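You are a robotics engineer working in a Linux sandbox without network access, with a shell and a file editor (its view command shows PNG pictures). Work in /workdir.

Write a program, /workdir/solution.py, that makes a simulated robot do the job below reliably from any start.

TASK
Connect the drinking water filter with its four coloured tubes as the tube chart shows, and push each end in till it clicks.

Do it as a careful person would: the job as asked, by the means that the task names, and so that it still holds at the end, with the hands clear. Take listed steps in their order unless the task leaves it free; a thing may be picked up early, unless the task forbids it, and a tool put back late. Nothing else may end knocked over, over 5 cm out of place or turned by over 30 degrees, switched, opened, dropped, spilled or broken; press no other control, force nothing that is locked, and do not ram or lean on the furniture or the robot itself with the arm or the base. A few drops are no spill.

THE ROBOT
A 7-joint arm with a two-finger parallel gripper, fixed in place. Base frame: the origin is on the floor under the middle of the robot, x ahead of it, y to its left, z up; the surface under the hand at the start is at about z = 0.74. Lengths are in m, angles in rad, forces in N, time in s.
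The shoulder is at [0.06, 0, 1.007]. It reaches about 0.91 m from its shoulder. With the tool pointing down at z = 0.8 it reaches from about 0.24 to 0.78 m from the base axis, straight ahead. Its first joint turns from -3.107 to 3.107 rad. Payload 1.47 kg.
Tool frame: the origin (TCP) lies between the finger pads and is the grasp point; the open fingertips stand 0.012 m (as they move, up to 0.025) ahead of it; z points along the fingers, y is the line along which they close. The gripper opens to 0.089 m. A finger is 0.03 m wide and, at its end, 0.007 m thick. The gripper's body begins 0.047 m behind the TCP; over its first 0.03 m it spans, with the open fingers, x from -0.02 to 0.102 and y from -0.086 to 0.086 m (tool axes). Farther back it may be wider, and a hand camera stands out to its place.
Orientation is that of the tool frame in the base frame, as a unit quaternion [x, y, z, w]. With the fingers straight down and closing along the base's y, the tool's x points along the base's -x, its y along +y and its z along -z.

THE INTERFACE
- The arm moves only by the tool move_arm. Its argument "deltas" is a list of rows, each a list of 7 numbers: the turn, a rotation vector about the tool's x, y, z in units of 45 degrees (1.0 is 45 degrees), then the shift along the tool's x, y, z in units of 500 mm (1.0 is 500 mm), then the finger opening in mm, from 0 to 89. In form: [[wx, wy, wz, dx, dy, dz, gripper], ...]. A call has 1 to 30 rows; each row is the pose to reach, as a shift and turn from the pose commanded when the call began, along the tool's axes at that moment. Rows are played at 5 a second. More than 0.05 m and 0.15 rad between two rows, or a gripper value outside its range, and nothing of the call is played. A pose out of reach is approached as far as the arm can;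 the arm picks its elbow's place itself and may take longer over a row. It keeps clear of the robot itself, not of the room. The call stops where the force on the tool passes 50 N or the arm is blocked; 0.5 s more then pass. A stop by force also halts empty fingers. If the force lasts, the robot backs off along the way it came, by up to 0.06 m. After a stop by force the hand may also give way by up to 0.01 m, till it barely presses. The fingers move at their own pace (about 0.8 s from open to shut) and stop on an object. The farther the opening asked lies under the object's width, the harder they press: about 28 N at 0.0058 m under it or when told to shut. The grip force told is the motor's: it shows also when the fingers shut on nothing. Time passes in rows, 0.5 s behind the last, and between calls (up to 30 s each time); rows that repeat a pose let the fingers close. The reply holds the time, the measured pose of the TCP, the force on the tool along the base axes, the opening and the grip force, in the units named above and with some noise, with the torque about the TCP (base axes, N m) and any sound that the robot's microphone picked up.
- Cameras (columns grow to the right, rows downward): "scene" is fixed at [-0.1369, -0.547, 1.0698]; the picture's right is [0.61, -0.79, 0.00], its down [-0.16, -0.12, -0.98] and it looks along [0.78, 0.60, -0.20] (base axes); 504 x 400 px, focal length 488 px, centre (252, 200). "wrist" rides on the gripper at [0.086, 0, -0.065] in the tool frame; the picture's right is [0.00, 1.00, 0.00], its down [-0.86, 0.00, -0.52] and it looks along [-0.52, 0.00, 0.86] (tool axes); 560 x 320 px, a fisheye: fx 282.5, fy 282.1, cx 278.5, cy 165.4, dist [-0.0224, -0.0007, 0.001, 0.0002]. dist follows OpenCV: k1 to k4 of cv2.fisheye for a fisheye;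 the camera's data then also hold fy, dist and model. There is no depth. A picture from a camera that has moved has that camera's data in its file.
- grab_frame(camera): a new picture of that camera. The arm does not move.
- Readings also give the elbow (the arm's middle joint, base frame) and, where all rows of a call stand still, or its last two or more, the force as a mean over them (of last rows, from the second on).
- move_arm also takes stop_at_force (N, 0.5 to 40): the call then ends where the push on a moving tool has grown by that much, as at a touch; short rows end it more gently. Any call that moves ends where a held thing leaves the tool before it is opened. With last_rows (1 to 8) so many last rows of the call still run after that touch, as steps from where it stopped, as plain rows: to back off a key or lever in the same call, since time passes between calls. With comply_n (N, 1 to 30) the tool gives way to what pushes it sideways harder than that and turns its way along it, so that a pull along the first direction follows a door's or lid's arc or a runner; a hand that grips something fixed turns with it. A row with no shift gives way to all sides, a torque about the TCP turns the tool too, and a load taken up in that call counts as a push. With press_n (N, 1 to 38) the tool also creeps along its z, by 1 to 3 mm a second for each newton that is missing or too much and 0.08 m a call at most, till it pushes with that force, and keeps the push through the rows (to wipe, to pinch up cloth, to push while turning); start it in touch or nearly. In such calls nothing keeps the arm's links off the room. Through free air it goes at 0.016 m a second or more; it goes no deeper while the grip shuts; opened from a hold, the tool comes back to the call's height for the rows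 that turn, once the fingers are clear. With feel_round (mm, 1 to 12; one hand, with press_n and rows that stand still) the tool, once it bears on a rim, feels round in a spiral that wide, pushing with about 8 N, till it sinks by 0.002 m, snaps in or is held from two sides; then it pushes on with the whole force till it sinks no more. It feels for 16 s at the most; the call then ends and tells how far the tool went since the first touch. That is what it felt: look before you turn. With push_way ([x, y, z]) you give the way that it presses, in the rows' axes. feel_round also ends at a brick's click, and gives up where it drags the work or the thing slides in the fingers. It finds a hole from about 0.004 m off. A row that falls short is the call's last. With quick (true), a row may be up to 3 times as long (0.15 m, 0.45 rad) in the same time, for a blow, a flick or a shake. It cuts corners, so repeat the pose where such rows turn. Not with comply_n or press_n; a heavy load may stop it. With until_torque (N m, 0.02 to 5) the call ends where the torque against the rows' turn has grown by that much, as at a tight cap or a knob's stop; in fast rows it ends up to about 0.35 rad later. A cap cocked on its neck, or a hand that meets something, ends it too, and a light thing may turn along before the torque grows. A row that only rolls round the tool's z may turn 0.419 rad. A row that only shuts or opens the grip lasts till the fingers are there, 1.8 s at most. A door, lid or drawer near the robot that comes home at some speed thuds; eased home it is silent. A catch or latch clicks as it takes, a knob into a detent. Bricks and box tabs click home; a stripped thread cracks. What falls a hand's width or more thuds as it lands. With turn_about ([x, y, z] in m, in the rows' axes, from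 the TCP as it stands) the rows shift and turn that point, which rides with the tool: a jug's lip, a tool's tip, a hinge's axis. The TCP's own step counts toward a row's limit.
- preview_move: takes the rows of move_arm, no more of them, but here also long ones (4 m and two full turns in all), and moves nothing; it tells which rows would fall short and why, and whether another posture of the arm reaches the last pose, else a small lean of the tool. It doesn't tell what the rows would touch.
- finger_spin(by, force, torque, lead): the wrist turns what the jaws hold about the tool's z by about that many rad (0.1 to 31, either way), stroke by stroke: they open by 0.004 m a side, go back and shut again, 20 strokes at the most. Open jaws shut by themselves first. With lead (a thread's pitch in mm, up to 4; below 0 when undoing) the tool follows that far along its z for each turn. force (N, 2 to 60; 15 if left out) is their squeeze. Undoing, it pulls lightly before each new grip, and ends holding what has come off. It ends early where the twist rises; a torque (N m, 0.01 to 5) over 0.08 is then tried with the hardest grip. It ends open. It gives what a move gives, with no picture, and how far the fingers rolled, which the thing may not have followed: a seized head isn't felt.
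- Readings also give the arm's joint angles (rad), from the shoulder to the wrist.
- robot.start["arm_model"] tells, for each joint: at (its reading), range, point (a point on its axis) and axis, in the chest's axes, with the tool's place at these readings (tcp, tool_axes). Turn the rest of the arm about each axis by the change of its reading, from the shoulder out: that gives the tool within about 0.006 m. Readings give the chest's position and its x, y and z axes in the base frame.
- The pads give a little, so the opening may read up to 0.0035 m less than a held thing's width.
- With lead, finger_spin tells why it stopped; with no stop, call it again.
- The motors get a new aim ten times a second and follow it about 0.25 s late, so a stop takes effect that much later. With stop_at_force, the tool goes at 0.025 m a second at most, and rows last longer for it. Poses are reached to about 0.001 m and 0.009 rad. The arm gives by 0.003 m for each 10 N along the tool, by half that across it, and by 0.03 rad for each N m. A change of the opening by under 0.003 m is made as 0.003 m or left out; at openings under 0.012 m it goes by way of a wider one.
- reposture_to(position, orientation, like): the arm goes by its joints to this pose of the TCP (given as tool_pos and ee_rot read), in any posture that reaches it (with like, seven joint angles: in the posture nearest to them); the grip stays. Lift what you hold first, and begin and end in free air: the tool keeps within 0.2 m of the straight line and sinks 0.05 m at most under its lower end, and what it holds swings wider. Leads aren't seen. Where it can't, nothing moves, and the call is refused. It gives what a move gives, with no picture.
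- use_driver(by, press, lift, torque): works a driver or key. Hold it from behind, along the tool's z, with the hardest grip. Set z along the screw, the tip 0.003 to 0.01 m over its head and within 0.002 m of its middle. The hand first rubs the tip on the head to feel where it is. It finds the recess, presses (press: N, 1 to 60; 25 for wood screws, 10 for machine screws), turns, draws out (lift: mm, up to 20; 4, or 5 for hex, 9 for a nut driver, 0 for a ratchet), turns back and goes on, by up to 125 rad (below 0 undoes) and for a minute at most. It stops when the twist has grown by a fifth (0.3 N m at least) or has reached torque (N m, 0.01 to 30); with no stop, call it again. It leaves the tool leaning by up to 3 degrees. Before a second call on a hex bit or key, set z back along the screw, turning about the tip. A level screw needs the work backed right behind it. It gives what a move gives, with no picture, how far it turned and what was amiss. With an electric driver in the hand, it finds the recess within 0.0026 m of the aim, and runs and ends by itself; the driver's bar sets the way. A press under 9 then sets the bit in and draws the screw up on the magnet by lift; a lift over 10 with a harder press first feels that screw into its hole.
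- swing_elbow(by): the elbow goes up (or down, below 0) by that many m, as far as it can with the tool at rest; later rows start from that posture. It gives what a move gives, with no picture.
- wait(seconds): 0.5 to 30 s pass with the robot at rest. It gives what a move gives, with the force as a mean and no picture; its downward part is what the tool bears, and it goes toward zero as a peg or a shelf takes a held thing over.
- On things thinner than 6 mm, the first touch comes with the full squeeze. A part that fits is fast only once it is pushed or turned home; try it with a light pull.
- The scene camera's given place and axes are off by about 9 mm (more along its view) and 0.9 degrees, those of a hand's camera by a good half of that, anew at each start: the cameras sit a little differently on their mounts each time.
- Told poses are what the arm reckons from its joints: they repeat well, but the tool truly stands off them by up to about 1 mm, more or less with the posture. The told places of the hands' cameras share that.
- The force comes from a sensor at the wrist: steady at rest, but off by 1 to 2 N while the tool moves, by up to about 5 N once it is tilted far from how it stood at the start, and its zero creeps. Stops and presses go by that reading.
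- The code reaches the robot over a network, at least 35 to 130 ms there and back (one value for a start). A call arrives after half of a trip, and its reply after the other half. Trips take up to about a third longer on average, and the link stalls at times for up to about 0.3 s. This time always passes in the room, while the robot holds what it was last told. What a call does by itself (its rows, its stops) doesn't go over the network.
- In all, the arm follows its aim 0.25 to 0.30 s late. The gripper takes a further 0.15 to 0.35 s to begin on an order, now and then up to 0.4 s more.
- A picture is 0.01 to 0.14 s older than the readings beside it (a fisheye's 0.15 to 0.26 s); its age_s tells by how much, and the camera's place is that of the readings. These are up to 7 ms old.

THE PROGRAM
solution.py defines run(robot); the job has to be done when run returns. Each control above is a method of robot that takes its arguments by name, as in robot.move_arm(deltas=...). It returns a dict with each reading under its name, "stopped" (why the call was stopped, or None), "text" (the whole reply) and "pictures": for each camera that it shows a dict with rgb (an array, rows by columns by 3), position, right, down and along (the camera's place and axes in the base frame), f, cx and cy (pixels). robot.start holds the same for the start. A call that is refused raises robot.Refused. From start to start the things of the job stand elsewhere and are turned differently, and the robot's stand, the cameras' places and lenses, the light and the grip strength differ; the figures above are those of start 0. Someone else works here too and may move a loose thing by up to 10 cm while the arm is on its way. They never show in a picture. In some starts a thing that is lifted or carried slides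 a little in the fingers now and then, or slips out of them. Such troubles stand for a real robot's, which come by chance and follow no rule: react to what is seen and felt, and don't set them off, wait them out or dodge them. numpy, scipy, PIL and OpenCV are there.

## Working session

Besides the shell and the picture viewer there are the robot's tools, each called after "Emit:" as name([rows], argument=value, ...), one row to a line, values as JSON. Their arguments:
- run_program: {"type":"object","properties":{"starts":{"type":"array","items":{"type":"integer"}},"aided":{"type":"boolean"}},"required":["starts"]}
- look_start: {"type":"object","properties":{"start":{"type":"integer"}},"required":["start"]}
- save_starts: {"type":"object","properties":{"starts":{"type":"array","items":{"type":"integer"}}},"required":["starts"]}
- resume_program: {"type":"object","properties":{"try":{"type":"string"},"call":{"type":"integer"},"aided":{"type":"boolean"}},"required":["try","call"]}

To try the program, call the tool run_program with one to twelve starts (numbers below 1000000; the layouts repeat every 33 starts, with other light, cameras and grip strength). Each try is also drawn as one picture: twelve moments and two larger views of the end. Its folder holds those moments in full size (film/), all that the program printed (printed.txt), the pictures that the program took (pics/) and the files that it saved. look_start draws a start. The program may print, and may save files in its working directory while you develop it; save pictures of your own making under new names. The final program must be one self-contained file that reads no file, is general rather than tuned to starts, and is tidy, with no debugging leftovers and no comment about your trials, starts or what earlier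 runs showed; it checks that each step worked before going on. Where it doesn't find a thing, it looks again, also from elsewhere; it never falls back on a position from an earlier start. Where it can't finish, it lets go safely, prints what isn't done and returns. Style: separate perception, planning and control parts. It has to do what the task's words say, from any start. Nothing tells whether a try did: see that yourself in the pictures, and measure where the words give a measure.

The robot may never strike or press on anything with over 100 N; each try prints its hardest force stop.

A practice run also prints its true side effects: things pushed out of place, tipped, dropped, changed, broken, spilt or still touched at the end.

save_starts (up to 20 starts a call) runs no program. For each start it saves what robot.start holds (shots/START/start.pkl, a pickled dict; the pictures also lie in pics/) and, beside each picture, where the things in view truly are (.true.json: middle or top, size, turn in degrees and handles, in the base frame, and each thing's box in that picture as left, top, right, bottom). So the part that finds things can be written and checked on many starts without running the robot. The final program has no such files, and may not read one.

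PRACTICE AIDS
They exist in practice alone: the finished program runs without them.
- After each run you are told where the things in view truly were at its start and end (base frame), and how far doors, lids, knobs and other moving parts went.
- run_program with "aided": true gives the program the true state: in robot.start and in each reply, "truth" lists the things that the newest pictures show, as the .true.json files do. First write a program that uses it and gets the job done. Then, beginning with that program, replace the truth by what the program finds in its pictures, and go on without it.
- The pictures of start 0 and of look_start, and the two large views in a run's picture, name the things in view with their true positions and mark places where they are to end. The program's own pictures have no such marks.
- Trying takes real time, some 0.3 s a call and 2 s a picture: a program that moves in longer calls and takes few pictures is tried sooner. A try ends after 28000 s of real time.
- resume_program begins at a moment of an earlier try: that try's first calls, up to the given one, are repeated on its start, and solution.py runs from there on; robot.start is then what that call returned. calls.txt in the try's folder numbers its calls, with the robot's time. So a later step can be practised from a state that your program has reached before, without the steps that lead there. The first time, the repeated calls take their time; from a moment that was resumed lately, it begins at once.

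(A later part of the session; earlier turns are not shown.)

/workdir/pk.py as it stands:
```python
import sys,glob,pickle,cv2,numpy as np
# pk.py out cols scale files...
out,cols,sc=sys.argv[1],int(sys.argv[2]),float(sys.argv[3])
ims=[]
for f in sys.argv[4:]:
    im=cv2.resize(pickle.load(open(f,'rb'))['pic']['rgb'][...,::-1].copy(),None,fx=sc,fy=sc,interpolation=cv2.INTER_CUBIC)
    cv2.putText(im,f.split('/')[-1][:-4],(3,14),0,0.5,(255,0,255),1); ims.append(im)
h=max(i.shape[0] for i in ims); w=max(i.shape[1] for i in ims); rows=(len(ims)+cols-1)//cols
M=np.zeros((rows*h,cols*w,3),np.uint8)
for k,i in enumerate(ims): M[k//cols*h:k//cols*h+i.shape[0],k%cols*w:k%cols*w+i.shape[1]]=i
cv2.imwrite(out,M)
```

```bash
cd /workdir && cat lg.py && python lg.py 024_start7 | cut -c1-200 | head -150
```

```text
import sys,re
# lg.py run [t0 t1 [n]] : without times only the notes; with times everything, compactly (n: notes only)
f=sys.argv[1]; import glob; f=sorted(glob.glob(f'runs/{f}/log.txt') or glob.glob(f'runs/{f}*/log.txt'))[0]
t0,t1=(float(sys.argv[2]),float(sys.argv[3])) if len(sys.argv)>2 else (0,1e9)
notes=len(sys.argv)!=4
t=0; n=0; pic=0
for l in open(f):
    l=re.sub(r'np.float64|array','',re.sub(r' +',' ',l.rstrip())); l=re.sub(r'stops so far: \d+, the hardest at \d+ N','',l).replace('[ ','[').replace(' ]',']')
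    l=l.replace('the force on the tool changed by as much as was asked; the commanded pose now lies on the row\'s line, as far along as the tool got','TOUCH').replace('; the commanded pose is now the measured one','').replace('out of reach, approached as far as the arm can: ','OOR ')
    m=re.match(r' t=([\d.]+)',l)
    if m: t=float(m[1])
    if l.startswith(' pic'): pic=int(l.split()[1])
    if not t0<=t<=t1: continue
    if notes:
        if m and not re.search('OOR|limit|block|left|slip|thud|lost|50 N',l) or l.startswith((' h ',' pic',' plug ',' END plug',' STATE','search',' reposture',' push',' held',' END held',' END take',' follow',' stand',' aim',' lay')): continue
        if m: l=re.sub(r' err.* q ',' q ',l)
        l=re.sub(r' az\+90.*err',' e',l); l=re.sub(r' true yaw .* tilt',' tilt',l)
        print(('' if m else '%4.0f p%d'%(t,pic))+l[:170])
    else: print(re.sub(r' T \[.*?\]','',l)[:300])
  20 p6cal 25 0.22 0.37 [-0.2 -5.3 1.1 1.9 -1.5 -0.1] [0.6183 0.1103 0.8168 -0.0217]
  32 p8 END found2 yellow m0.87 [0.3928 0.3627 0.7465] e [0.3 -0.4 -0.3] tilt 90
  32 p8 END found2 yellow m0.85 [0.4166 0.3258 0.7477] e [1.1 -0.3 0.7] tilt 90
  32 p8 plan 5.8 2.1 lean 45 [207. 45. -0.] 1
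  45 p9 drag 0
  58 p10 areas [294. 0.]
  58 p10 first CARBON IN 180 1
  78 p11 touch [0. 0.] 4.2
  99 p12 PLUGGED yellow CARBON IN 1 0.0005
 114 p15 traced 3 679
 130 p17 END found3 yellow m0.79 [0.662 0.3283 0.7559] e [0.2 0.4 0.2] tilt 10
 130 p17 retraced 518
 130 p17 cost ((3.7), (2.5))
 130 p17 second SEDIMENT OUT 3.7 2.5 lean 32 [105. -36. -10.] round -142 to -135
 191 p19 touch [0. 0.] 2.7
 194 p19 touch [-1. 0.] 0.3
 199 p19 touch [1.5 0.] 4.0
 219 p20 PLUGGED yellow SEDIMENT OUT 1 0.001
 225 p22 END found2 green m0.90 [0.4369 -0.0944 0.7457] e [1.2 0.5 -1.] tilt 90
 225 p22 END found2 green m0.88 [0.4448 -0.0512 0.748] e [0. 0.6 0.9] tilt 90
 225 p22 plan 8.6 1.9 lean 39 [-179. 51. 0.] 1
 239 p23 drag 0
 252 p24 areas [0. 0.]
 252 p24 first POLISH IN -90 1
 274 p25 touch [0. 0.] 3.7
 295 p26 PLUGGED green POLISH IN 1 0.0
 312 p29 traced 3 852
 341 p33 END found3 green m0.68 [0.6071 0.2469 0.7682] e [-0.7 -1. 0.8] tilt 34
 359 p35 END found3 green m0.71 [0.6071 0.2477 0.7683] e [-0.8 -0.4 0.9] tilt 34
 359 p35 retraced 696
 359 p35 cost None
 359 p35 rearrange way 11 later 19.3 41 [0.049 0.082 -0.012] []
 359 p35 swivel [142.5 172.5]
 402 p38 traced 3 746
 418 p40 END found3 green m0.68 [0.6051 0.2461 0.7685] e [0.4 -1.2 1.1] tilt 33
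 434 p42 END found4 green m0.68 [0.6038 0.2473 0.7683] e [-0.7 -0.2 1.] tilt 33
 434 p42 retraced 573
 434 p42 cost None
 434 p42 rearrange way 42 later 10.8 42 [0.051 0.084 -0.012] []
 434 p42 swivel [127.5 120.]
 479 p45 traced 3 899
 512 p49 END found4 green m0.68 [0.6041 0.2461 0.7683] e [-0.4 -0.5 1.1] tilt 32
 529 p51 END found4 green m0.68 [0.6041 0.2461 0.7683] e [-0.4 -0.5 1.1] tilt 32
 529 p51 retraced 577
 529 p51 cost None
 529 p51The green tube: its free end does not hang well enough to be taken.
 553 p55 traced 3 689
 585 p59 END found4 green m0.67 [0.6042 0.2459 0.7688] e [-0.4 -0.6 1.5] tilt 32
 602 p61 END found4 green m0.69 [0.6043 0.2455 0.7687] e [-0.3 -0.9 1.4] tilt 32
 602 p61 retraced 595
 602 p61 cost None
 602 p61 rearrange way 30 later 11.8 45 [0.041 0.087 -0.012] []
 602 p61 swivel [112.5 127.5]
 640 p64 traced 3 988
 655 p66 END found3 green m0.69 [0.6034 0.2456 0.7686] e [0.8 -1.6 1.3] tilt 32
 671 p68 END found3 green m0.71 [0.6028 0.2463 0.7685] e [0.3 -1.1 1.2] tilt 32
 671 p68 retraced 692
 671 p68 cost None
 671 p68 rearrange way 40 later 10.9 40 [0.054 0.082 -0.012] []
 671 p68 swivel [-120. -112.5]
 704 p71 traced 3 868
 720 p73 END found3 green m0.67 [0.6022 0.2462 0.7679] e [0.8 -1.2 -0.3] tilt 31
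 735 p75 END found3 green m0.71 [0.6019 0.2465 0.7683] e [0.5 -1. 0.] tilt 31
 735 p75 retraced 719
 735 p75 cost None
 735 p75The green tube: its free end does not hang well enough to be taken.
 759 p79 traced 3 863
 770 p81 END found2 green m0.70 [0.602 0.2465 0.7687] e [0.5 -0.9 0.5] tilt 31
 786 p83 END found4 green m0.69 [0.6016 0.2466 0.7685] e [0.2 -0.8 0.3] tilt 31
 786 p83 retraced 675
 786 p83 cost None
 786 p83 rearrange way 55 later 13.4 40 [0.056 0.08 -0.012] []
 786 p83 swivel [-105. -127.5]
 822 p86 traced 3 465
 831 p88 END found2 green m0.70 [0.6025 0.2448 0.768] e [2. -1.8 -0.3] tilt 31
 838 p90 END found2 green m0.74 [0.5998 0.2508 0.7703] e [-0.6 3.4 2.] tilt 31
 838 p90 retraced 404
 838 p90 cost None
 838 p90 rearrange way 29 later 11.9 44 [0.046 0.081 -0.014] []
 838 p90 swivel [120. 135.]
 872 p93 traced 3 825
 888 p95 END found3 green m0.69 [0.6 0.2461 0.7691] e [0.5 -1.2 0.9] tilt 31
 906 p97 END found4 green m0.69 [0.5997 0.2465 0.7687] e [0.3 -1. 0.5] tilt 31
 906 p97 retraced 554
 906 p97 cost None
 906 p97The green tube: its free end does not hang well enough to be taken.
 931 p101 traced 3 778
 948 p103 END found2 green m0.74 [0.6007 0.2456 0.7685] e [1.2 -1.8 0.3] tilt 31
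 955 p105 END found3 green m0.70 [0.5999 0.2461 0.7686] e [0.4 -1.3 0.4] tilt 31
 955 p105 retraced 626
 955 p105 cost None
 955 p105 rearrange way 48 later 11.4 48 [0.037 0.087 -0.012] []
 955 p105 swivel [150. 135.]
 990 p108 traced 3 564
1008 p110 END found3 green m0.67 [0.599 0.2456 0.7686] e [-0.4 -1.1 0.4] tilt 30
1018 p112 END found4 green m0.74 [0.5991 0.2453 0.7687] e [-0.3 -1.3 0.4] tilt 30
1018 p112 retraced 450
1018 p112 cost None
1018 p112 rearrange way 26 later 13.1 41 [0.056 0.084 -0.012] []
1018 p112 swivel [112.5 127.5]
1050 p115 traced 3 832
1064 p117 END found2 green m0.67 [0.5979 0.2461 0.769] e [-0.6 -1.1 0.8] tilt 30
1082 p119 END found2 green m0.72 [0.5979 0.246 0.7686] e [-0.4 -1.4 0.4] tilt 30
1082 p119 retraced 618
1082 p119 cost None
1082 p119The green tube: its free end does not hang well enough to be taken.
1099 p122 END found2 red m0.89 [0.5909 -0.3428 0.7475] e [0.2 0.5 0.5] tilt 90
1099 p122 move [((1.1), 85, ([-143., 5., -0.]), ([0.603, -0.334, 0.769])), None]
1111 p123 drag 0
1144 p125 END found2 red m0.94 [0.4474 0.0982 0.7475] e [-0.3 -1. 0.4] tilt 90
1144 p125 END found2 red m0.81 [0.3728 0.1134 0.7422] e [0.4 -1.5 -2.7] tilt 90
1144 p125 plan 21.7 1.1 lean 39 [72. 51. 0.] -1
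1144 p125 move [((1.0), 65, ([72., 25., 0.]), ([0.44 , 0.076, 0.772])), None]
1157 p126 drag 0
1188 p128 END found2 red m0.90 [0.3488 0.1151 0.7473] e [0.6 0.5 0.4] tilt 90
1188 p128 END found2 red m0.84 [0.4179 0.1263 0.7467] e [-0.4 0.6 -0.2] tilt 90
1188 p128 plan 21.8 1.1 lean 39 [-87. 51. -0.] -1
1202 p129 drag 0
1215 p130 areas [444. 624.]
1215 p130 first SUPPLY 112 -1
1239 p131 touch [0. 0.] 4.1
1258 p132 PLUGGED red SUPPLY 1 0.001
1270 p135 traced 3 502
1284 p137 END found4 red m0.77 [0.5203 0.2807 0.7964] e [0.3 -0.6 0.7] tilt 12
1284 p137 retraced 395
1284 p137 cost ((60.9), (0.7))
1284 p137 rearrange way -153 later 20.2 -153 [-0.001 -0. -0.001] ((0.2), ([172., -43., -5.]))
1284 p137 swivel [112.5 157.5]
1299 p137Stopping: cap ['green tube in CARBON OUT', 'red tube in SEDIMENT IN', 'blue tube in POLISH OUT', 'blue tube in TAP']
```

```bash
cd /workdir && cat pn.py && python pn.py 024_start7 3 1 23 24 25 26 27 28 29 32 33 && ls viz | tail -3; python lg.py 024_start7 222 300 | cut -c1-170 | head -60
```

```text
import sys,glob,subprocess
# pn.py run cols scale n n n...
r=sys.argv[1]
subprocess.run(['python3','pk.py','viz/a.png',sys.argv[2],sys.argv[3]]+[glob.glob(f'runs/{r}/{int(n):03d}_*.pkl')[0] for n in sys.argv[4:]])
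s0.png
w.png
w0.png
 t=222.4 [0.4483 -0.0864 0.8583] [-105 -12 0] err [-0.9 0.2 0.8] F [0.1, 0.0, 0.1] w 0.0308 q [0.6 -0.1 -0.9 2.5 0.2 0.8 1.4] el 1.30
 pic 21 locate
 t=225.0 [0.4693 -0.0084 0.8335] [-105 33 0] err [-0.8 0.1 -0.] F [0.4, -0.3, -0.2] w 0.0308 q [0.8 0.3 -0.6 2.2 -0.4 1. 2.3] el 1.28
 pic 22 locate
 END found2 green m0.90 [0.4369 -0.0944 0.7457] az+90 -102 tilt 87.0 err [1.2 0.5 -1.] true yaw -101.0 tilt 90
 END found2 green m0.88 [0.4448 -0.0512 0.748] az+90 -103 tilt 90.6 err [0. 0.6 0.9] true yaw -101.0 tilt 90
 plan 8.6 1.9 lean 39 [-179. 51. 0.] 1
 t=233.4 [0.4591 -0.0972 0.8085] [-179 51 1] err [-0.7 -0.3 -0.2] F [0.0, -0.4, -0.1] w 0.0308 q [0.3 0.9 -0.6 1.5 0.2 1.8 2.7] el 1.16
 pic 23 take
 END take green m0.92 [0.4368 -0.0945 0.7479] az+90 -102 tilt 90.0 err [1.1 0.4 0.9] true yaw -101.0 tilt 90
 t=236.1 [0.4591 -0.0973 0.7687] [-179 51 1] err [-1. -0.4 -0.2] F [0.1, -0.2, 0.1] w 0.0308 q [0.3 0.9 -0.6 1.5 0.2 1.7 2.7] el 1.15
 t=238.2 [0.4591 -0.0974 0.7689] [-179 51 1] err [-1. -0.5 0.] F [0.0, -0.4, 0.7] w 0.0175 q [0.3 0.9 -0.6 1.5 0.2 1.7 2.7] el 1.15
 t=239.2 [0.4589 -0.0971 0.7736] [-179 51 1] err [-1.2 -0.2 -0.3] F [0.1, -0.3, -0.4] w 0.0175 q [0.3 0.9 -0.6 1.5 0.2 1.7 2.7] el 1.15
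 drag 0
 t=252.4 [0.496 -0.0954 1.0776] [-177 -22 0] err [-0.8 0.8 -0.1] F [0.5, 0.1, -0.6] w 0.0173 q [0.4 -0.5 -0.6 2.2 -0.2 1. 3.1] el 1.29
 pic 24 plug_first
 END held green m0.00 [0.5091 -0.095 1.0499] az+90 -86 tilt 17.5 err [-0.3 -0.9 0.] true yaw -87.0 tilt 20
 areas [0. 0.]
 first POLISH IN -90 1
 t=257.2 [0.4672 0.2616 0.9629] [-90 -22 0] err [0. 0.2 -1.6] F [0.0, 0.0, -0.5] w 0.0173 q [1.1 -0.1 -0.6 2.2 0.4 0.9 1.8] el 1.30
 pic 25 aim_at
 END held green m0.00 [0.4672 0.2746 0.9351] az+90 -0 tilt 17.7 err [0.2 -0.7 0.3] true yaw 0.0 tilt 20
 aim 2 [0.5 0.1 0. -0.1] [0.5 0.2 0.]
 t=259.6 [0.4681 0.2535 0.8677] [-90 -39 0] err [0.4 -0.4 -1.6] F [0.0, 0.0, -0.4] w 0.0173 q [1. 0.1 -0.6 2.3 1.1 0.8 1.1] el 1.29
 t=262.2 [0.5488 0.2153 0.8615] [-90 -39 0] err [-0.4 -0.5 -1.8] F [-0.1, 0.0, -0.4] w 0.0173 q [0.8 0.4 -0.7 2.1 1.2 1.1 1.] el 1.26
 t=266.9 [0.5543 0.2155 0.8614] [-90 -39 0] err [-0.4 -0.3 -1.9] F [0.0, 0.0, -0.4] w 0.0173 q [0.8 0.4 -0.7 2. 1.2 1.1 1.] el 1.26
 t=269.8 [0.5548 0.2154 0.8541] [-90 -39 0] err [0.1 -0.4 9.8] F [-0.2, 0.1, 0.5] w 0.0173 q [0.8 0.4 -0.7 2. 1.2 1.1 1.] el 1.26 stopped in row 11: TOUCH
 h [0. -0.5 14.7]
 t=271.0 [0.5491 0.2161 0.8568] [-90 -39 0] err [-0.1 0.3 -0.2] F [-0.1, -0.1, -0.4] w 0.0173 q [0.8 0.4 -0.7 2.1 1.2 1. 1.] el 1.26
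 t=274.2 [0.5494 0.2159 0.8502] [-90 -40 0] err [0.2 0.1 7.2] F [0.5, 0.3, 1.5] w 0.0173 q [0.8 0.4 -0.7 2.1 1.2 1. 1.] el 1.26 stopped in row 13: TOUCH
 h [0.3 0.2 12.3]
 touch [0. 0.] 3.7
 h [0.3 0.2 12.3]
 push 12.3 [0.4 0.4 2.] [-0.04 0.01 0.02] [-90. -39.5 0.2]
 h [0.3 0.2 12.3]
 t=275.3 [0.551 0.2163 0.8501] [-86 -39 0] err [0.6 0.4 2.] F [1.6, 1.3, 4.9] w 0.0173 q [0.8 0.5 -0.7 2. 1.2 1.1 0.9] el 1.25
 h [0.3 0.4 12.1]
 push 12.1 [1.5 1.4 5.4] [-0.04 -0.01 -0.01] [-86.2 -39.3 -0.1]
 h [0.3 0.4 12.1]
 t=276.5 [0.5482 0.2163 0.8493] [-94 -39 0] err [0.6 -0.1 3.3] F [0.4, 0.9, 6.2] w 0.0173 q [0.8 0.4 -0.7 2.1 1.2 1. 1.] el 1.26
 h [0.6 0.4 11.3]
 push 11.3 [0.3 1. 6.7] [-0.03 0.01 0.01] [-93.7 -39.3 0.5]
 h [0.6 0.4 11.3]
 t=277.7 [0.5511 0.2165 0.8487] [-86 -39 0] err [1.1 -0. 4.8] F [-0.9, -0.4, 10.4] w 0.0173 q [0.8 0.5 -0.7 2. 1.2 1.1 0.9] el 1.25
 h [0.4 0.5 10.6]
 push 10.6 [-1. -0.3 10.9] [-0.06 -0.04 -0.02] [-86.2 -39. -0.2]
 h [0.4 0.5 10.6]
 t=278.9 [0.5483 0.2164 0.8455] [-94 -39 0] err [2.3 -0.1 3.7] F [2.8, 0.9, 5.6] w 0.0173 q [0.8 0.4 -0.7 2.1 1.2 1. 1.] el 1.26
 h [0.5 0.4 7.4]
 push 7.4 [2.7 1. 6.1] [-0.03 -0.02 -0.01] [-94.3 -38.8 -0.1]
 h [0.5 0.4 7.4]
 t=280.2 [0.551 0.2168 0.8453] [-86 -39 0] err [1.5 0.3 5.6] F [0.6, 0.4, 9.4] w 0.0173 q [0.8 0.5 -0.7 2. 1.2 1.1 0.9] el 1.25
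 h [0.3 0.8 7.2]
 push 7.2 [0.5 0.5 9.9] [-0.05 -0.04 -0.02] [-86.4 -39. -0.3]
 h [0.3 0.8 7.2]
 t=281.4 [0.5486 0.2165 0.8447] [-94 -39 0] err [2.4 -0.3 7.1] F [-0.3, -0.7, 11.6] w 0.0173 q [0.8 0.4 -0.7 2.1 1.2 1. 1.] el 1.26
 h [0.7 0.5 6.5]
 push 6.5 [-0.4 -0.6 12.1] [-0. -0.06 -0.02] [-94.2 -38.8 -0.3]
 h [0.7 0.5 6.5]
 t=282.7 [0.5512 0.2167 0.8445] [-86 -39 0] err [2.9 0.8 9.] F [1.0, 2.0, 14.1] w 0.0167 q [0.8 0.5 -0.7 2. 1.2 1.1 0.9] el 1.25
```

View /workdir/viz/a.png

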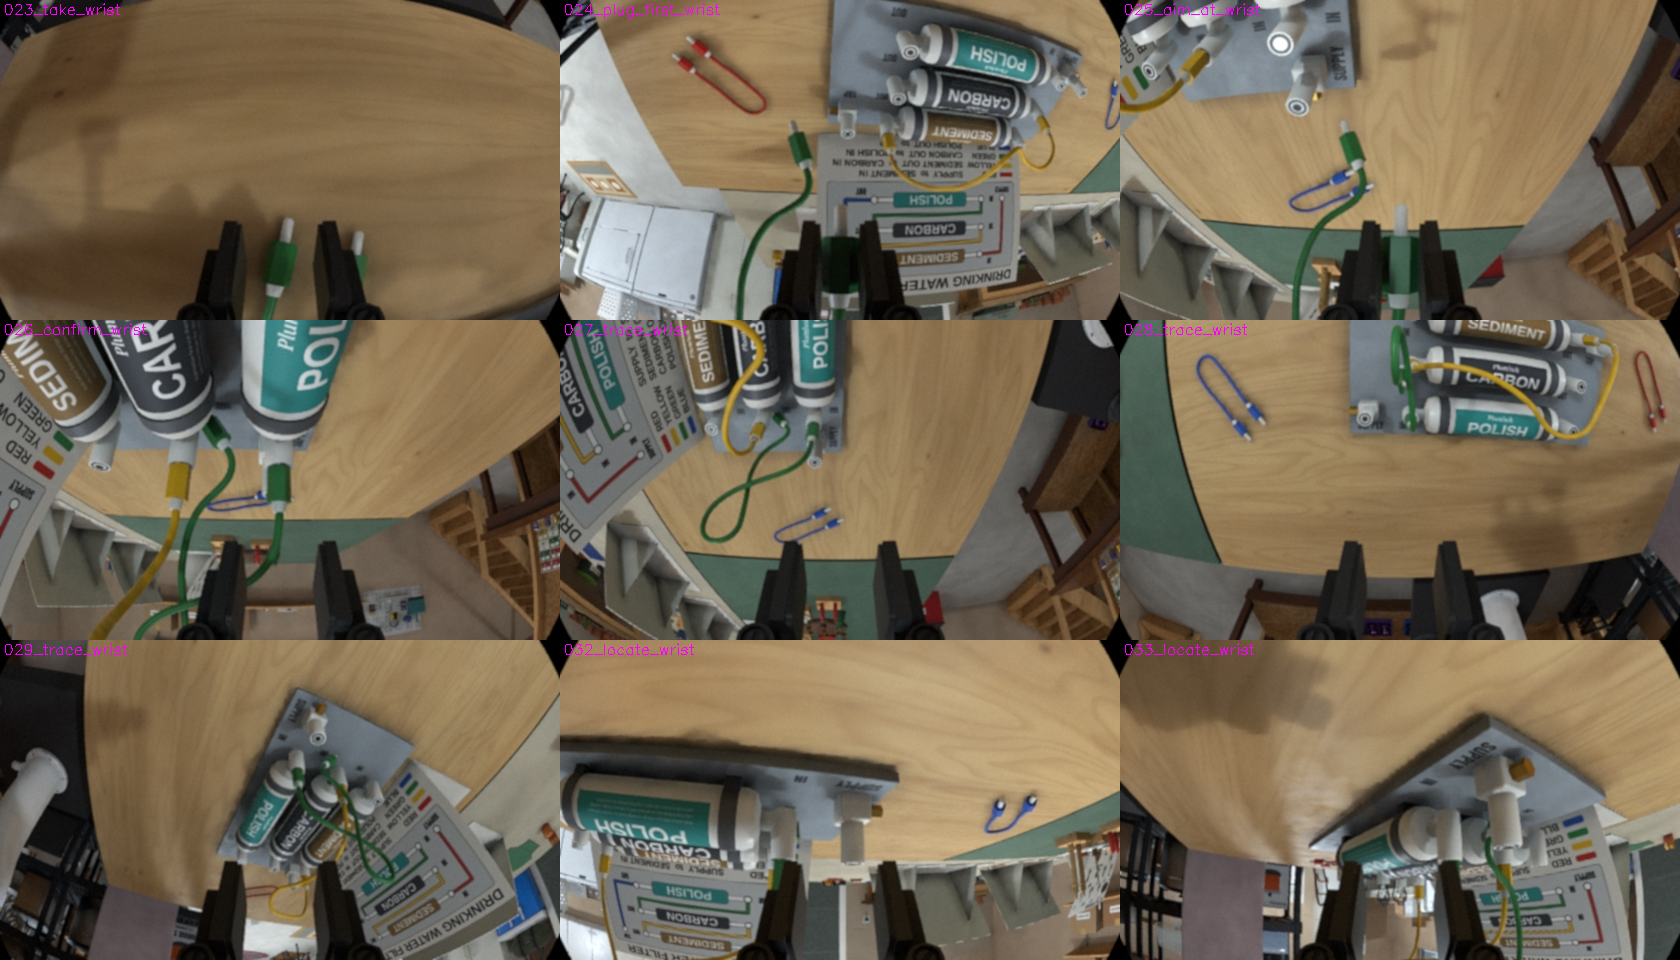

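```bash
cd /workdir && python lg.py 024_start20 150 900 n | cut -c1-150 | grep -v "touch\|retraced\|traced"
```

```text
 203 p20 PLUGGED yellow SEDIMENT OUT 1 0.0015000000000000005
 208 p22 END found2 green m0.89 [0.3777 -0.1519 0.7485] e [1.5 -0.3 1.5] tilt 90
 208 p22 END found2 green m0.88 [0.3992 -0.1901 0.7464] e [1.9 0.5 -0.3] tilt 90
 208 p22 plan 5.6 2.2 lean 53 [-152. 37. -0.] -1
 221 p23 drag 0
 234 p24 areas [68. 1013.]
 234 p24 first POLISH IN 75 -1
 278 p26 PLUGGED green POLISH IN 1 0.002
 307 p31 END found4 green m0.76 [0.4244 0.1234 0.7515] e [1.8 2.4 1.4] tilt 58
 307 p31 cost ((6.8), (5.4))
 307 p31 second CARBON OUT 6.8 5.4 lean 68 [-148. -12. -17.] round 110 to -105
 349 p32The green tube: it is caught on the way.
 388 p38 END found2 green m0.85 [0.4633 0.0987 0.7531] e [1.9 -0.4 1.3] tilt 45
 388 p38 cost ((14.4), (10.0))
 388 p38 second CARBON OUT 14.4 10.0 lean 25 [169. -2. -34.] round 69 to 150
 388 p38 entry [-0.008 -0.044 0.]
 420 p39The green tube: something is in the fingers' way.
 458 p45 END found2 green m0.70 [0.4836 0.0729 0.7691] e [1.8 -0.1 1.5] tilt 37
 482 p49 END found3 green m0.78 [0.4825 0.0717 0.7695] e [0.8 -1.2 2.] tilt 37
 482 p49 cost None
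 482 p49 rearrange way -148 later 3.9 -178 [-0.043 0.052 -0.013] []
 482 p49 swivel [127.5 97.5]
 524 p54 END found4 green m0.72 [0.475 0.0869 0.7698] e [1.3 -0.1 3.] tilt 40
 541 p56 END found3 green m0.79 [0.4747 0.0887 0.7687] e [1.1 1.6 1.9] tilt 40
 541 p56 cost ((12.2), (7.6))
 541 p56 second CARBON OUT 12.2 7.6 lean 25 [135. -38. -43.] round 62 to 150
 572 p57The green tube: the end is not where it was.
 606 p63 END found2 green m0.69 [0.4811 0.1028 0.7679] e [1.2 -0.2 3.4] tilt 51
 623 p65 END found3 green m0.77 [0.4808 0.1044 0.7671] e [0.9 1.4 2.5] tilt 51
 623 p65 cost None
 623 p65 rearrange way 177 later 2.7 177 [-0.041 0.025 -0.011] ((8.9), ([95., -21., -54.]))
 658 p66The green tube: the end is not where it was.
 680 p69 END found2 red m0.91 [0.4084 -0.2728 0.7476] e [1.8 -0.6 0.7] tilt 90
 680 p69 END found2 red m0.90 [0.4097 -0.3164 0.7484] e [2.1 -0.3 1.4] tilt 90
 680 p69 plan 4.3 1.2 lean 45 [-179. 45. -0.] 1
 710 p70 drag 0
 723 p71 areas [541. 202.]
 723 p71 first SUPPLY 150 1
 775 p73 PLUGGED red SUPPLY 1 0.001
 798 p78 END found2 red m0.79 [0.5299 0.2104 0.7983] e [0.3 1.4 2.6] tilt 12
 798 p78 cost ((2.3), (0.3))
 798 p78 second SEDIMENT IN 2.3 0.3 lean 32 [91. -42. 5.] round -76 to 90
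 854 p81 PLUGGED red SEDIMENT IN 1 0.0005
 867 p83 END found2 blue m0.71 [0.5365 0.3464 0.7499] e [0.7 1.8 2.7] tilt 90
 867 p83 END found2 blue m0.69 [0.5371 0.3671 0.7483] e [1.3 -0.4 0.9] tilt 75
 878 p85 END found4 blue m0.72 [0.537 0.3673 0.7482] e [1.2 -0.3 0.8] tilt 75
 878 p85 END found4 blue m0.70 [0.537 0.3466 0.7492] e [1.2 1.9 2.2] tilt 90
 878 p85 move [None, ((1.1), 70, ([4., 20., 0.]), ([0.671, 0.374, 0.771]))]
 896 p85 drag 0
```

```bash
cd /workdir && python lg.py 024_start25 150 1000 n | cut -c1-150 | grep -v "touch\|retraced\|traced"
```

```text
 219 p20 PLUGGED yellow SEDIMENT OUT 1 0.001
 233 p22 END found2 green m0.92 [0.4845 -0.4439 0.7471] e [0.9 1. 0.4] tilt 90
 233 p22 END found2 green m0.81 [0.485 -0.3998 0.7486] e [0.4 1. 1.7] tilt 90
 233 p22 move [((2.1), 105, ([-181., -15., 0.]), ([0.491, -0.4 , 0.77])), None]
 246 p23 drag 5
 280 p25 END found2 green m0.85 [0.4746 -0.1088 0.7491] e [0.6 0.5 1.] tilt 84
 280 p25 move [((2.0), 65, ([-88., 14., 20.]), ([0.463, -0.092, 0.775])), None]
 291 p26 drag 0
 328 p28 END found2 green m0.89 [0.3109 -0.2031 0.7502] e [0.2 0. -0.1] tilt 94
 328 p28 plan 5.9 1.0 lean 39 [45. 51. 0.] 1
 339 p29 drag 0
 354 p30 areas [0. 0.]
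 354 p30 first POLISH IN -98 1
 407 p32 PLUGGED green POLISH IN 1 0.0015000000000000005
 439 p37 END found4 green m0.81 [0.4693 -0.0147 0.7495] e [0.5 0.2 1.] tilt 84
 439 p37 cost None
 439 p37 rearrange way 81 later 28.0 141 [0.011 0.086 0.006] []
 439 p37 swivel [-135. -105.]
 485 p42 END found4 green m0.74 [0.4737 -0.033 0.7489] e [0.9 0.2 1.] tilt 90
 503 p44 END found5 green m0.76 [0.4735 -0.0334 0.7494] e [0.8 -0.1 1.5] tilt 90
 503 p44 cost None
 503 p44 rearrange way 122 later 15.3 182 [-0.009 0.059 0.008] []
 503 p44 swivel [-127.5 -105.]
 556 p49 END found4 green m0.80 [0.4805 -0.0481 0.7486] e [0.5 0.3 0.7] tilt 90
 556 p49 cost None
 556 p49The green tube: its free end does not hang well enough to be taken.
 591 p55 END found3 green m0.79 [0.4808 -0.0478 0.7483] e [0.7 0.6 0.5] tilt 90
 591 p55 cost None
 591 p55 rearrange way 127 later 12.1 187 [-0.015 0.066 0.008] []
 591 p55 swivel [-142.5 -127.5]
 636 p60 END found3 green m0.83 [0.4799 -0.0565 0.7483] e [1.1 0.8 0.6] tilt 90
 636 p60 cost None
 636 p60 rearrange way 139 later 6.1 184 [-0.015 0.079 0.008] []
 636 p60 swivel [-120. -105.]
 682 p65 END found3 green m0.83 [0.4782 -0.0663 0.7484] e [0. 1. 0.5] tilt 90
 682 p65 cost None
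 682 p65The green tube: its free end does not hang well enough to be taken.
 725 p71 END found4 green m0.81 [0.4776 -0.0669 0.7498] e [-0.5 0.4 1.9] tilt 90
 725 p71 cost None
 725 p71 rearrange way 160 later 2.5 190 [-0.013 0.082 0.008] []
 725 p71 swivel [-112.5 -105.]
 783 p76 END found3 green m0.82 [0.4765 -0.0751 0.7499] e [-0.8 0.2 1.8] tilt 90
 783 p76 cost None
 783 p76 rearrange way 154 later 2.7 184 [-0.012 0.097 0.008] []
 783 p76 swivel [75. 82.5]
 838 p81 END found3 green m0.82 [0.4762 -0.0832 0.7494] e [-0.3 1. 1.5] tilt 90
 838 p81 cost None
 838 p81The green tube: its free end does not hang well enough to be taken.
 874 p87 END found3 green m0.80 [0.4754 -0.084 0.7501] e [-0.9 0.3 1.9] tilt 90
 874 p87 cost None
 874 p87 rearrange way 170 later 2.2 185 [-0.011 0.104 0.008] []
 874 p87 swivel [75. 82.5]
 924 p92 END found3 green m0.82 [0.475 -0.0904 0.7497] e [-0.4 -0.2 1.6] tilt 90
 924 p92 cost None
 924 p92 rearrange way 174 later 2.0 189 [-0.01 0.105 0.008] []
 924 p92 swivel [90. 67.5]
 976 p97 END found2 green m0.83 [0.4754 -0.0907 0.749] e [0.1 0.6 0.7] tilt 90
 976 p97 cost None
 976 p97The green tube: its free end does not hang well enough to be taken.
 994 p100 END found2 red m0.89 [0.3504 -0.4572 0.7471] e [-0.2 0.1 -0.8] tilt 90
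 994 p100 END found2 red m0.80 [0.3551 -0.3895 0.748] e [0.5 0.8 -0.1] tilt 93
 994 p100 plan 4.4 1.6 lean 45 [-177. 45. -0.] 1
```

```bash
cd /workdir && python pn.py 024_start25 3 1 22 23 25 26 28 29 30 31 32 33 34 35
```

```text
(no output)
```

View /workdir/viz/a.png

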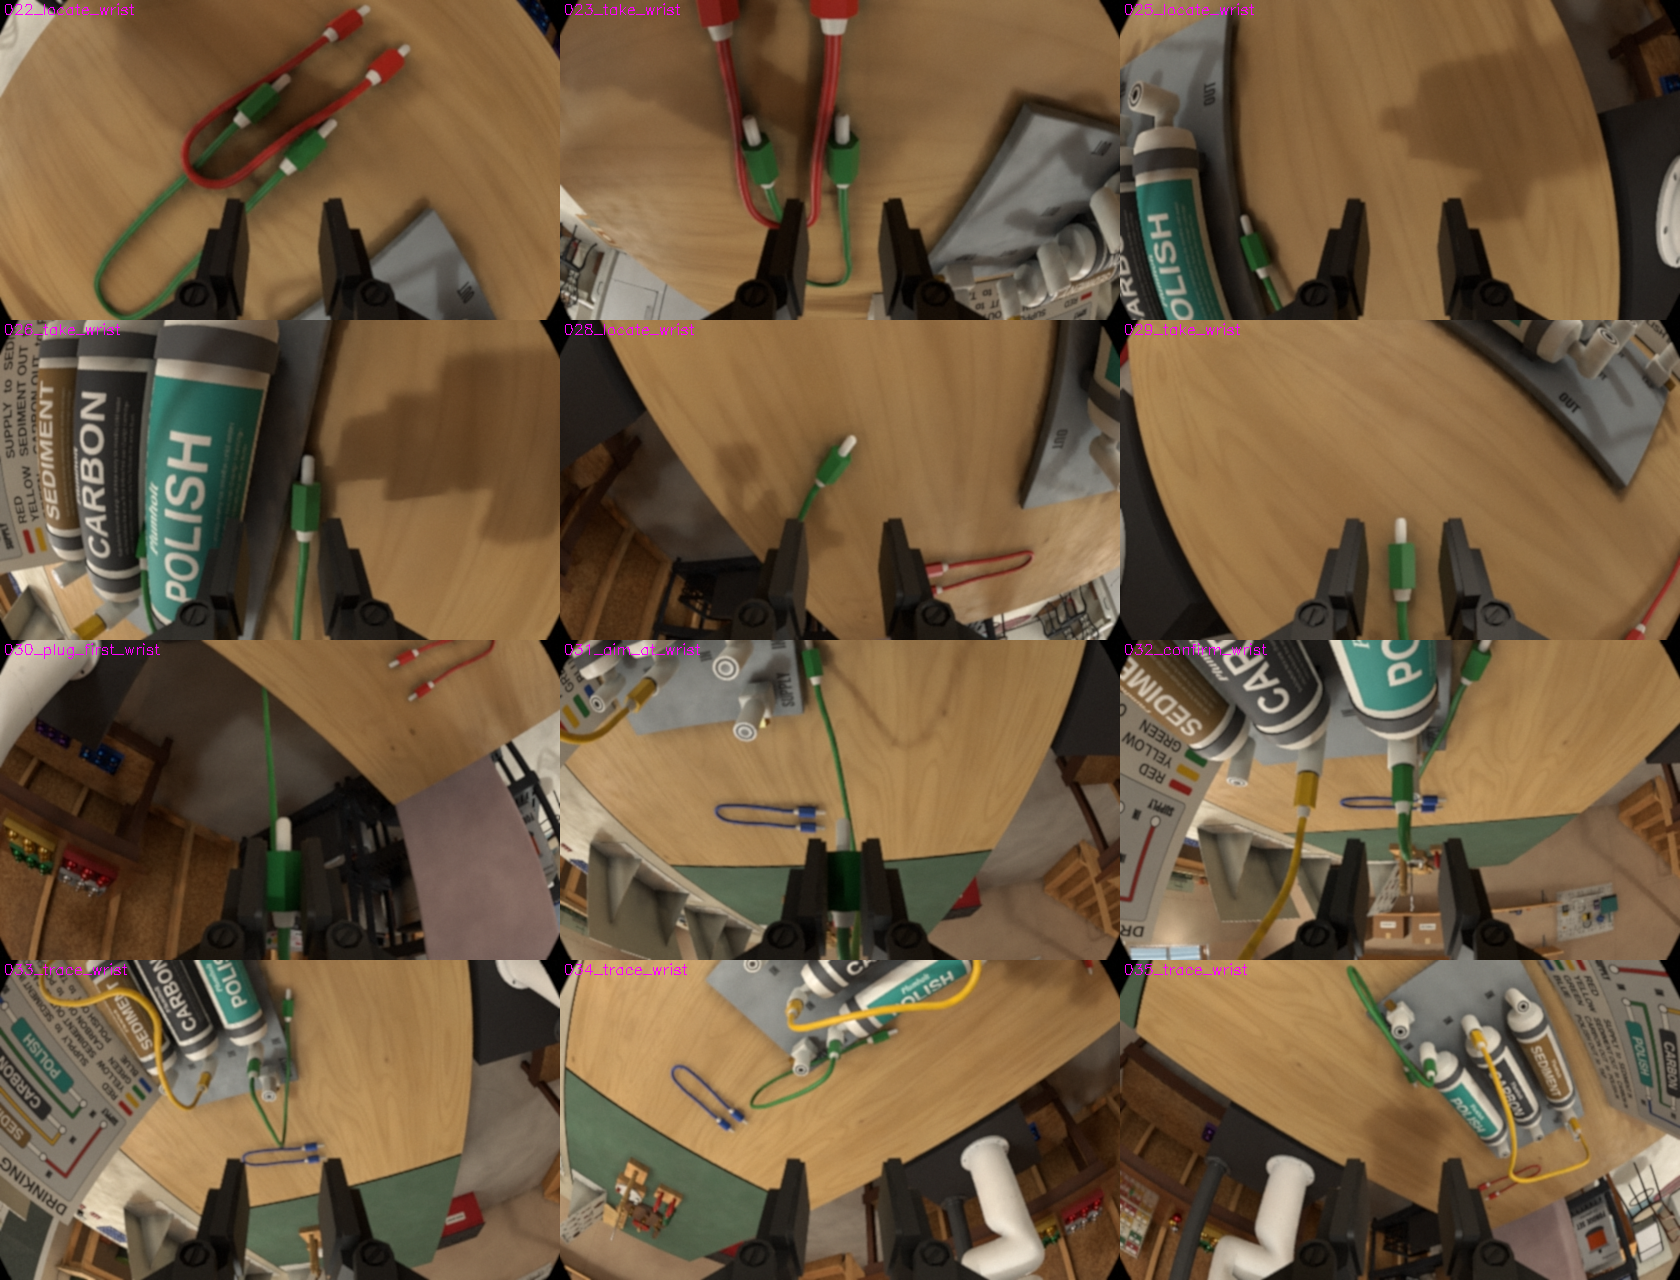

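```bash
cd /workdir && python lg.py 024_start20 305 362 | cut -c1-260; python pn.py 024_start20 3 1 24 25 26 27 28 29 30 31 32; diff src_v6/i_plan.py src/i_plan.py | head -60; grep -n "LEG_HOLDS" -r src_v6; sed -n '/def rearrange/,/def swivel/p' src_v6/l_job.py
```

```text
 t=305.3 [0.4701 0.2606 0.9625] [75 -27 0] err [0.6 0.1 0.6] F [0.8, 0.4, -0.2] w 0.0308 q [0.5 0.4 0.2 1.6 -0.3 1.6 -0.5] el 1.26
 t=306.7 [0.4698 0.2604 0.8937] [75 -39 0] err [0.3 -0.1 -0.2] F [0.8, 0.5, -0.6] w 0.0308 q [0.6 0.6 0.2 1.5 -0.4 1.7 -0.4] el 1.22
 pic 31 locate
 END found4 green m0.76 [0.4244 0.1234 0.7515] az+90 -77 tilt 57.1 err [1.8 2.4 1.4] true yaw 141.0 tilt 58
 retraced 537
 cost ((6.8), (5.4))
 STATE 6 call None
 second CARBON OUT 6.8 5.4 lean 68 [-148. -12. -17.] round 110 to -105
 t=317.0 [0.4451 0.1312 0.9604] [-90 -12 -11] err [-0.3 0.2 0.4] F [-0.1, 0.0, -0.1] w 0.0308 q [0.2 -0.1 -0.1 2.2 0.3 1.2 1.6] el 1.30
 t=319.8 [0.4375 0.086 0.8883] [-147 -12 -17] err [0.5 -0.2 0.2] F [-0.2, -0.2, 0.3] w 0.0308 q [0.2 -0.2 -0.1 2.5 0.5 0.8 2.3] el 1.30
 t=323.6 [0.4369 0.1107 0.8226] [-147 -12 -17] err [-0.8 -0.3 -0.] F [-0.3, -0.3, 0.2] w 0.0308 q [0.2 -0. -0.1 2.6 0.6 0.6 2.2] el 1.30
 pic 32 take
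 END take green m0.76 [0.4241 0.1215 0.7515] az+90 -76 tilt 57.7 err [1.6 0.6 1.4] true yaw 141.0 tilt 58
 t=326.3 [0.4376 0.1179 0.7836] [-148 -11 -16] err [-0.2 0.3 0.2] F [-0.3, -0.3, 0.3] w 0.0308 q [0.3 0.1 -0. 2.5 0.7 0.5 2.1] el 1.29
 t=328.4 [0.4382 0.1179 0.7846] [-148 -11 -16] err [0.4 0.3 1.2] F [0.6, 0.6, 2.6] w 0.0148 q [0.3 0.1 -0. 2.5 0.7 0.5 2.1] el 1.29
 t=329.4 [0.4374 0.1173 0.7882] [-148 -11 -16] err [-0.4 -0.3 -0.2] F [-0.2, -0.3, 0.1] w 0.0148 q [0.3 0.1 -0.1 2.5 0.7 0.5 2.1] el 1.29
 t=335.3 [0.4508 0.124 0.9085] [-149 -62 -2] err [-91.2 205.9 -5.9] F [-2.1, -0.9, 0.7] w 0.0148 q [0.3 -0.4 -0. 2.8 2.4 0.5 0.5] el 1.30 stopped in row 13: TOUCH
 t=338.6 [0.4331 0.0876 0.9143] [-135 -64 0] err [-158. 208.6 -7.4] F [-0.8, -0.6, -0.1] w 0.0148 q [0.2 -0.4 -0.3 2.9 1.8 0.7 0.7] el 1.29 stopped in row 7: TOUCH
 t=343.7 [0.4804 0.0099 0.9141] [-105 -64 0] err [-110.7 130.9 -7.6] F [-1.2, 0.6, 0.5] w 0.0148 q [0. 0.2 -0.5 2.3 1.2 1.4 0.7] el 1.29 stopped in row 10: TOUCH
 t=347.2 [0.5079 -0.0304 0.9131] [-105 -65 0] err [-83.2 90.6 -8.6] F [-1.8, 3.1, -0.7] w 0.0148 q [-0. 0.3 -0.5 2.2 1.2 1.5 0.7] el 1.28 stopped in row 5: TOUCH
 t=348.6 [0.5118 -0.0329 0.9132] [-105 -65 -1] err [-79.3 88.1 -8.5] F [-1.5, 3.3, -0.5] w 0.0148 q [-0. 0.3 -0.5 2.1 1.2 1.5 0.7] el 1.27 stopped in row 2: TOUCH
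The green tube: it is caught on the way.
 t=353.1 [0.4481 0.1188 0.8762] [-148 -45 -5] err [1.7 -2.7 0.3] F [-1.5, -1.2, 0.5] w 0.0148 q [0.4 -0.3 -0.1 2.7 1.9 0.3 1.] el 1.30
 t=357.6 [0.4392 0.1155 0.7844] [-148 -12 -17] err [1.4 -2.1 1.] F [-1.1, -0.7, 2.8] w 0.0148 q [0.3 0.1 -0.1 2.5 0.7 0.5 2.1] el 1.29
 t=359.6 [0.4391 0.1155 0.7836] [-148 -12 -17] err [1.3 -2.1 0.2] F [-0.3, -0.3, 0.1] w 0.0308 q [0.3 0.1 -0.1 2.5 0.8 0.5 2.1] el 1.29
74a75,85
> def side_entry(goal, room):
>     """For a goal at which the hand touches a tube: a pose beside it from which the tube is nudged aside, or None."""
>     across = heading(azimuth_of(goal.frame[:, 1]))
>     entries = [goal.shifted(across * offset) for offset in (0.0, 0.025, -0.025, 0.045, -0.045, 0.065, -0.065)]
>     solid, soft = room.gaps(entries)
>     halfway = room.gaps([goal.towards(entry, 0.035)[0] for entry in entries])[0]
>     usable = (np.minimum(solid, halfway).min(1) > 0.006) & np.isfinite([entry.strain() for entry in entries])
>     best = np.argmax(np.where(usable, np.minimum(soft.min(1), 0.008), -np.inf))
>     return entries[best] if best and soft[0].min() < 0.002 else None
> 
> 
145a157,161
> def good_enough(tube, swing, changes):
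>     """Whether to go for a second end as it hangs. A long tube's own bend may be in the way wherever it hangs."""
>     return max(swing.cost - swing.grasp.cost - 5, swing.grasp.cost - (18 if tube.splay else 6)) < 5 * changes
> 
> 
283,293d298
< 
< 
< def plan_leg(hanging, room, failed):
<     """The best grasp of a half-connected tube at or near its free end, or None."""
<     end, course = hanging
<     grasps = grasps_of(end, room.adding(tubes=[course]), MOVING_HOLDS, failed)[:1]
<     for piece in straight_pieces(course):
<         if np.linalg.norm(piece.middle - end.middle) < 0.1 and piece.axis @ (end.middle - piece.middle) > 0:
<             rest = course[np.linalg.norm(course - piece.middle, axis=1) > 0.025]
<             grasps += grasps_of(piece, room.adding([end], [rest]), LEG_HOLDS, failed, 18)[:1]
<     return min(grasps, key=lambda grasp: grasp.cost + 15 * np.linalg.norm(grasp.end.middle - end.middle), default=None)
src_v6/g_geom.py:140:LEG_HOLDS = holds(Hold.centred, {45: 0.0, 62: 0.0, 90: 0.0}, {0.014: 0.0})
src_v6/i_plan.py:292:            grasps += grasps_of(piece, room.adding([end], [rest]), LEG_HOLDS, failed, 18)[:1]
    def rearrange(self, tube, hanging, port):
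        """Bring a half-connected tube's free end to where it is easier to take."""
        room, plug = self.scene.room(without=tube), End(self.scene.filter.port(port), -UP)
        later = functools.partial(FirstPlanner(tube, room).second_cost, port)
        way = azimuth_of((hanging.course.mean(0) if tube.splay else hanging.end.middle) - plug.shoulder)
        goal = expected_hanging(tube, plug.shoulder, way, room, splayed=hanging.end.axis[2] < -0.45)
        shift = goal.end.shoulder - hanging.end.shoulder
        grasp = plan_leg(hanging, room, self.failed) if tube.splay and later(way) < 12 and np.linalg.norm(shift[:2]) > 0.03 else None
        print(" rearrange way %.0f later %.1f" % (np.degrees(way), later(way)), shift.round(3), grasp and (round(grasp.cost, 1), grasp.end is hanging.end, np.degrees(grasp.pose.angles).round()))  #DBG
        if grasp:
            self.lift_over(tube, grasp, shift)
            self.scene.hanging[tube] = goal
        elif azimuths := plan_swivel(hanging, plug, way, later, room):
            print(" swivel", np.degrees(azimuths))  #DBG
            self.swivel(tube, plug.shoulder, *azimuths)
        else:
            raise Trouble("its free end cannot be reached")

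    def lift_over(self, tube, grasp, shift):
        """Lift a free end over whatever holds it, and let it go just over another place."""
        if grasp.end is self.scene.hanging[tube].end:
            self.take(tube, grasp, self.scene.room())
        else:
            self.take_piece(grasp, self.scene.room())
        start = self.arm.aim
        poses = [start.shifted(offset).in_reach() for offset in (UP * 0.075, shift * [1, 1, 0] + UP * 0.075, shift + UP * 0.008)]
        self.hand.carry(through(start, *poses) + poses[-1:], careful=True)
        self.hand.draw_back()

    def swivel(self, tube, top, before, after):
```

View /workdir/viz/a.png

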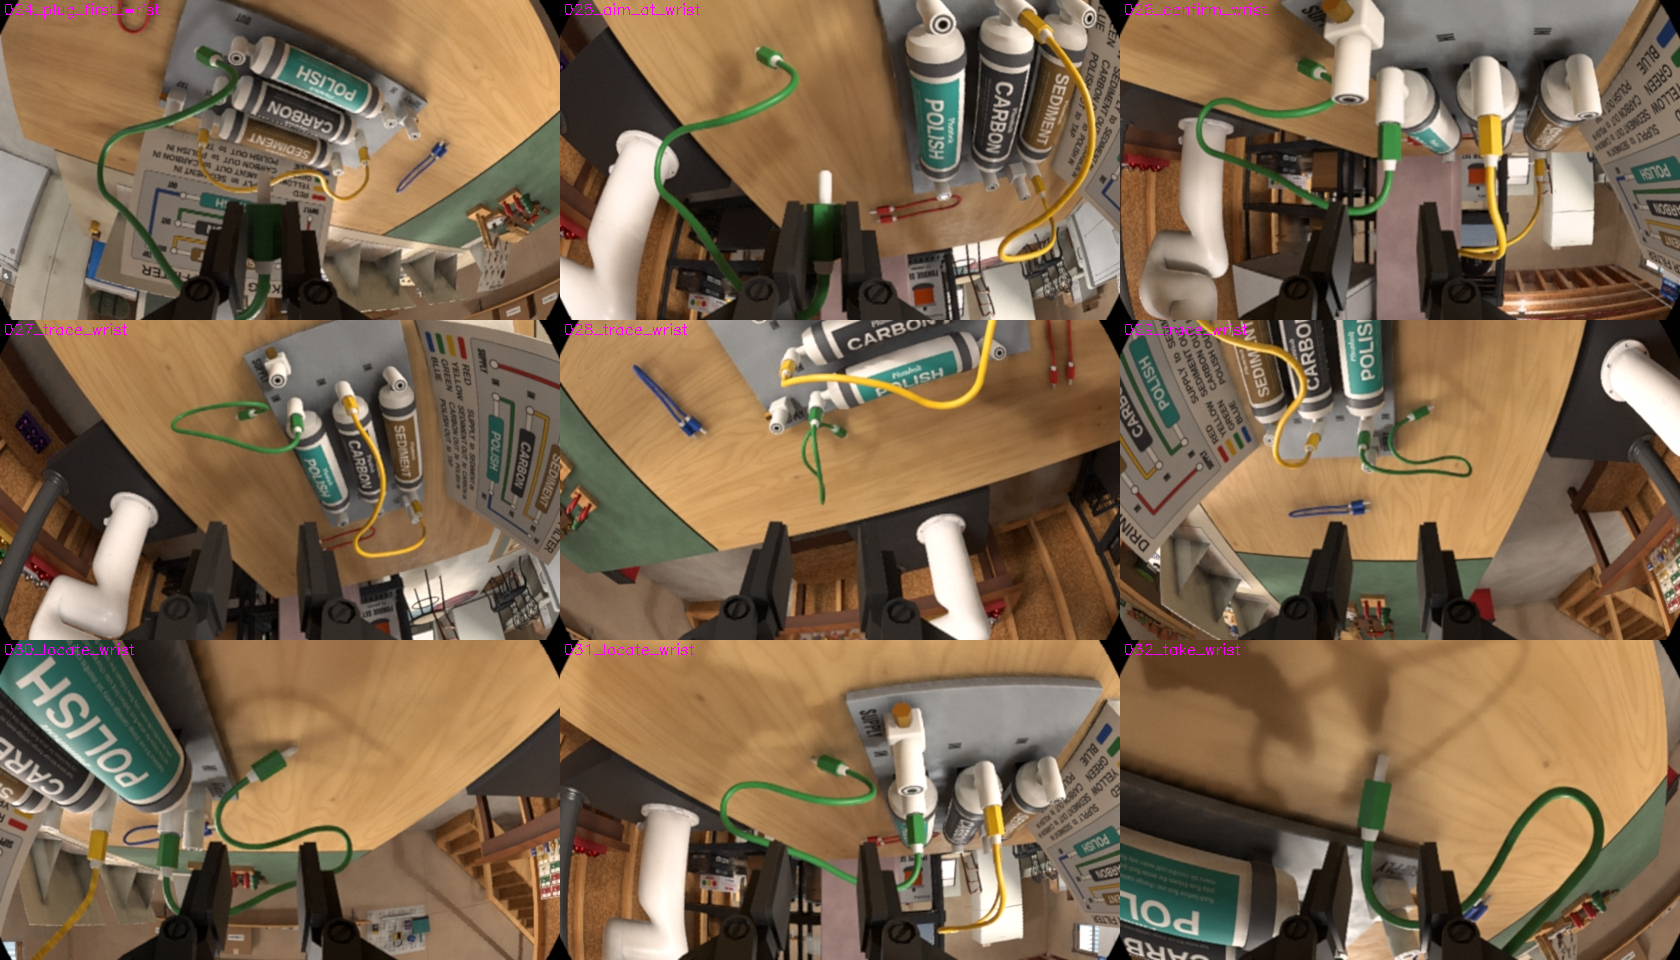

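```bash
cd /workdir && grep -n -E "3(2[89]|3[0-9]|4[0-9]|5[0-3])\.[0-9]" runs/024_start20/calls.txt | cut -c1-120 | head -14; ls dev; cat dev/$(ls -t dev | grep '^e' | head -1); cat pk.py
```

```text
151:151 328.4 s move_arm
152:152 329.4 s move_arm
153:153 335.3 s move_arm
154:154 338.6 s move_arm
155:155 343.7 s move_arm
156:156 347.2 s move_arm
157:157 348.6 s move_arm
158:158 353.1 s move_arm
arm2.py
base.py
cam.py
common.py
dbg.py
e1.py
e10.py
e2.py
e3.py
e4.py
e5.py
e6.py
e7.py
e8.py
e9.py

def run(robot):
    arm = Arm(robot)
    top = np.array([0.6144, -0.1477, 0.8162])
    def show(tag):
        builtins.print(tag, np.degrees(arm.pose.angles).round(1), arm.wrench.round(2).tolist(), arm.width, arm.reply['stopped'])
    show('start')
    for k in range(10):
        arm.play([arm.aim.turned(UP * -0.05, top)] * 3, until_torque=0.25)
        show('turn')
        if abs(arm.wrench[1, 2]) > 0.25: break
    arm.go(arm.pose)
    arm.grip(OPENING)
    arm.go(arm.aim.backed(0.07))
    r = robot.grab_frame(camera='wrist')
    builtins.print([(t['name'], np.round(t['centre'], 4), t.get('yaw')) for t in r['truth'] if 'blue' in t['name'] or 'filter' in t['name']])
import sys,glob,pickle,cv2,numpy as np
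# pk.py out cols scale files...
out,cols,sc=sys.argv[1],int(sys.argv[2]),float(sys.argv[3])
ims=[]
for f in sys.argv[4:]:
    im=cv2.resize(pickle.load(open(f,'rb'))['pic']['rgb'][...,::-1].copy(),None,fx=sc,fy=sc,interpolation=cv2.INTER_CUBIC)
    cv2.putText(im,f.split('/')[-1][:-4],(3,14),0,0.5,(255,0,255),1); ims.append(im)
h=max(i.shape[0] for i in ims); w=max(i.shape[1] for i in ims); rows=(len(ims)+cols-1)//cols
M=np.zeros((rows*h,cols*w,3),np.uint8)
for k,i in enumerate(ims): M[k//cols*h:k//cols*h+i.shape[0],k%cols*w:k%cols*w+i.shape[1]]=i
cv2.imwrite(out,M)
```

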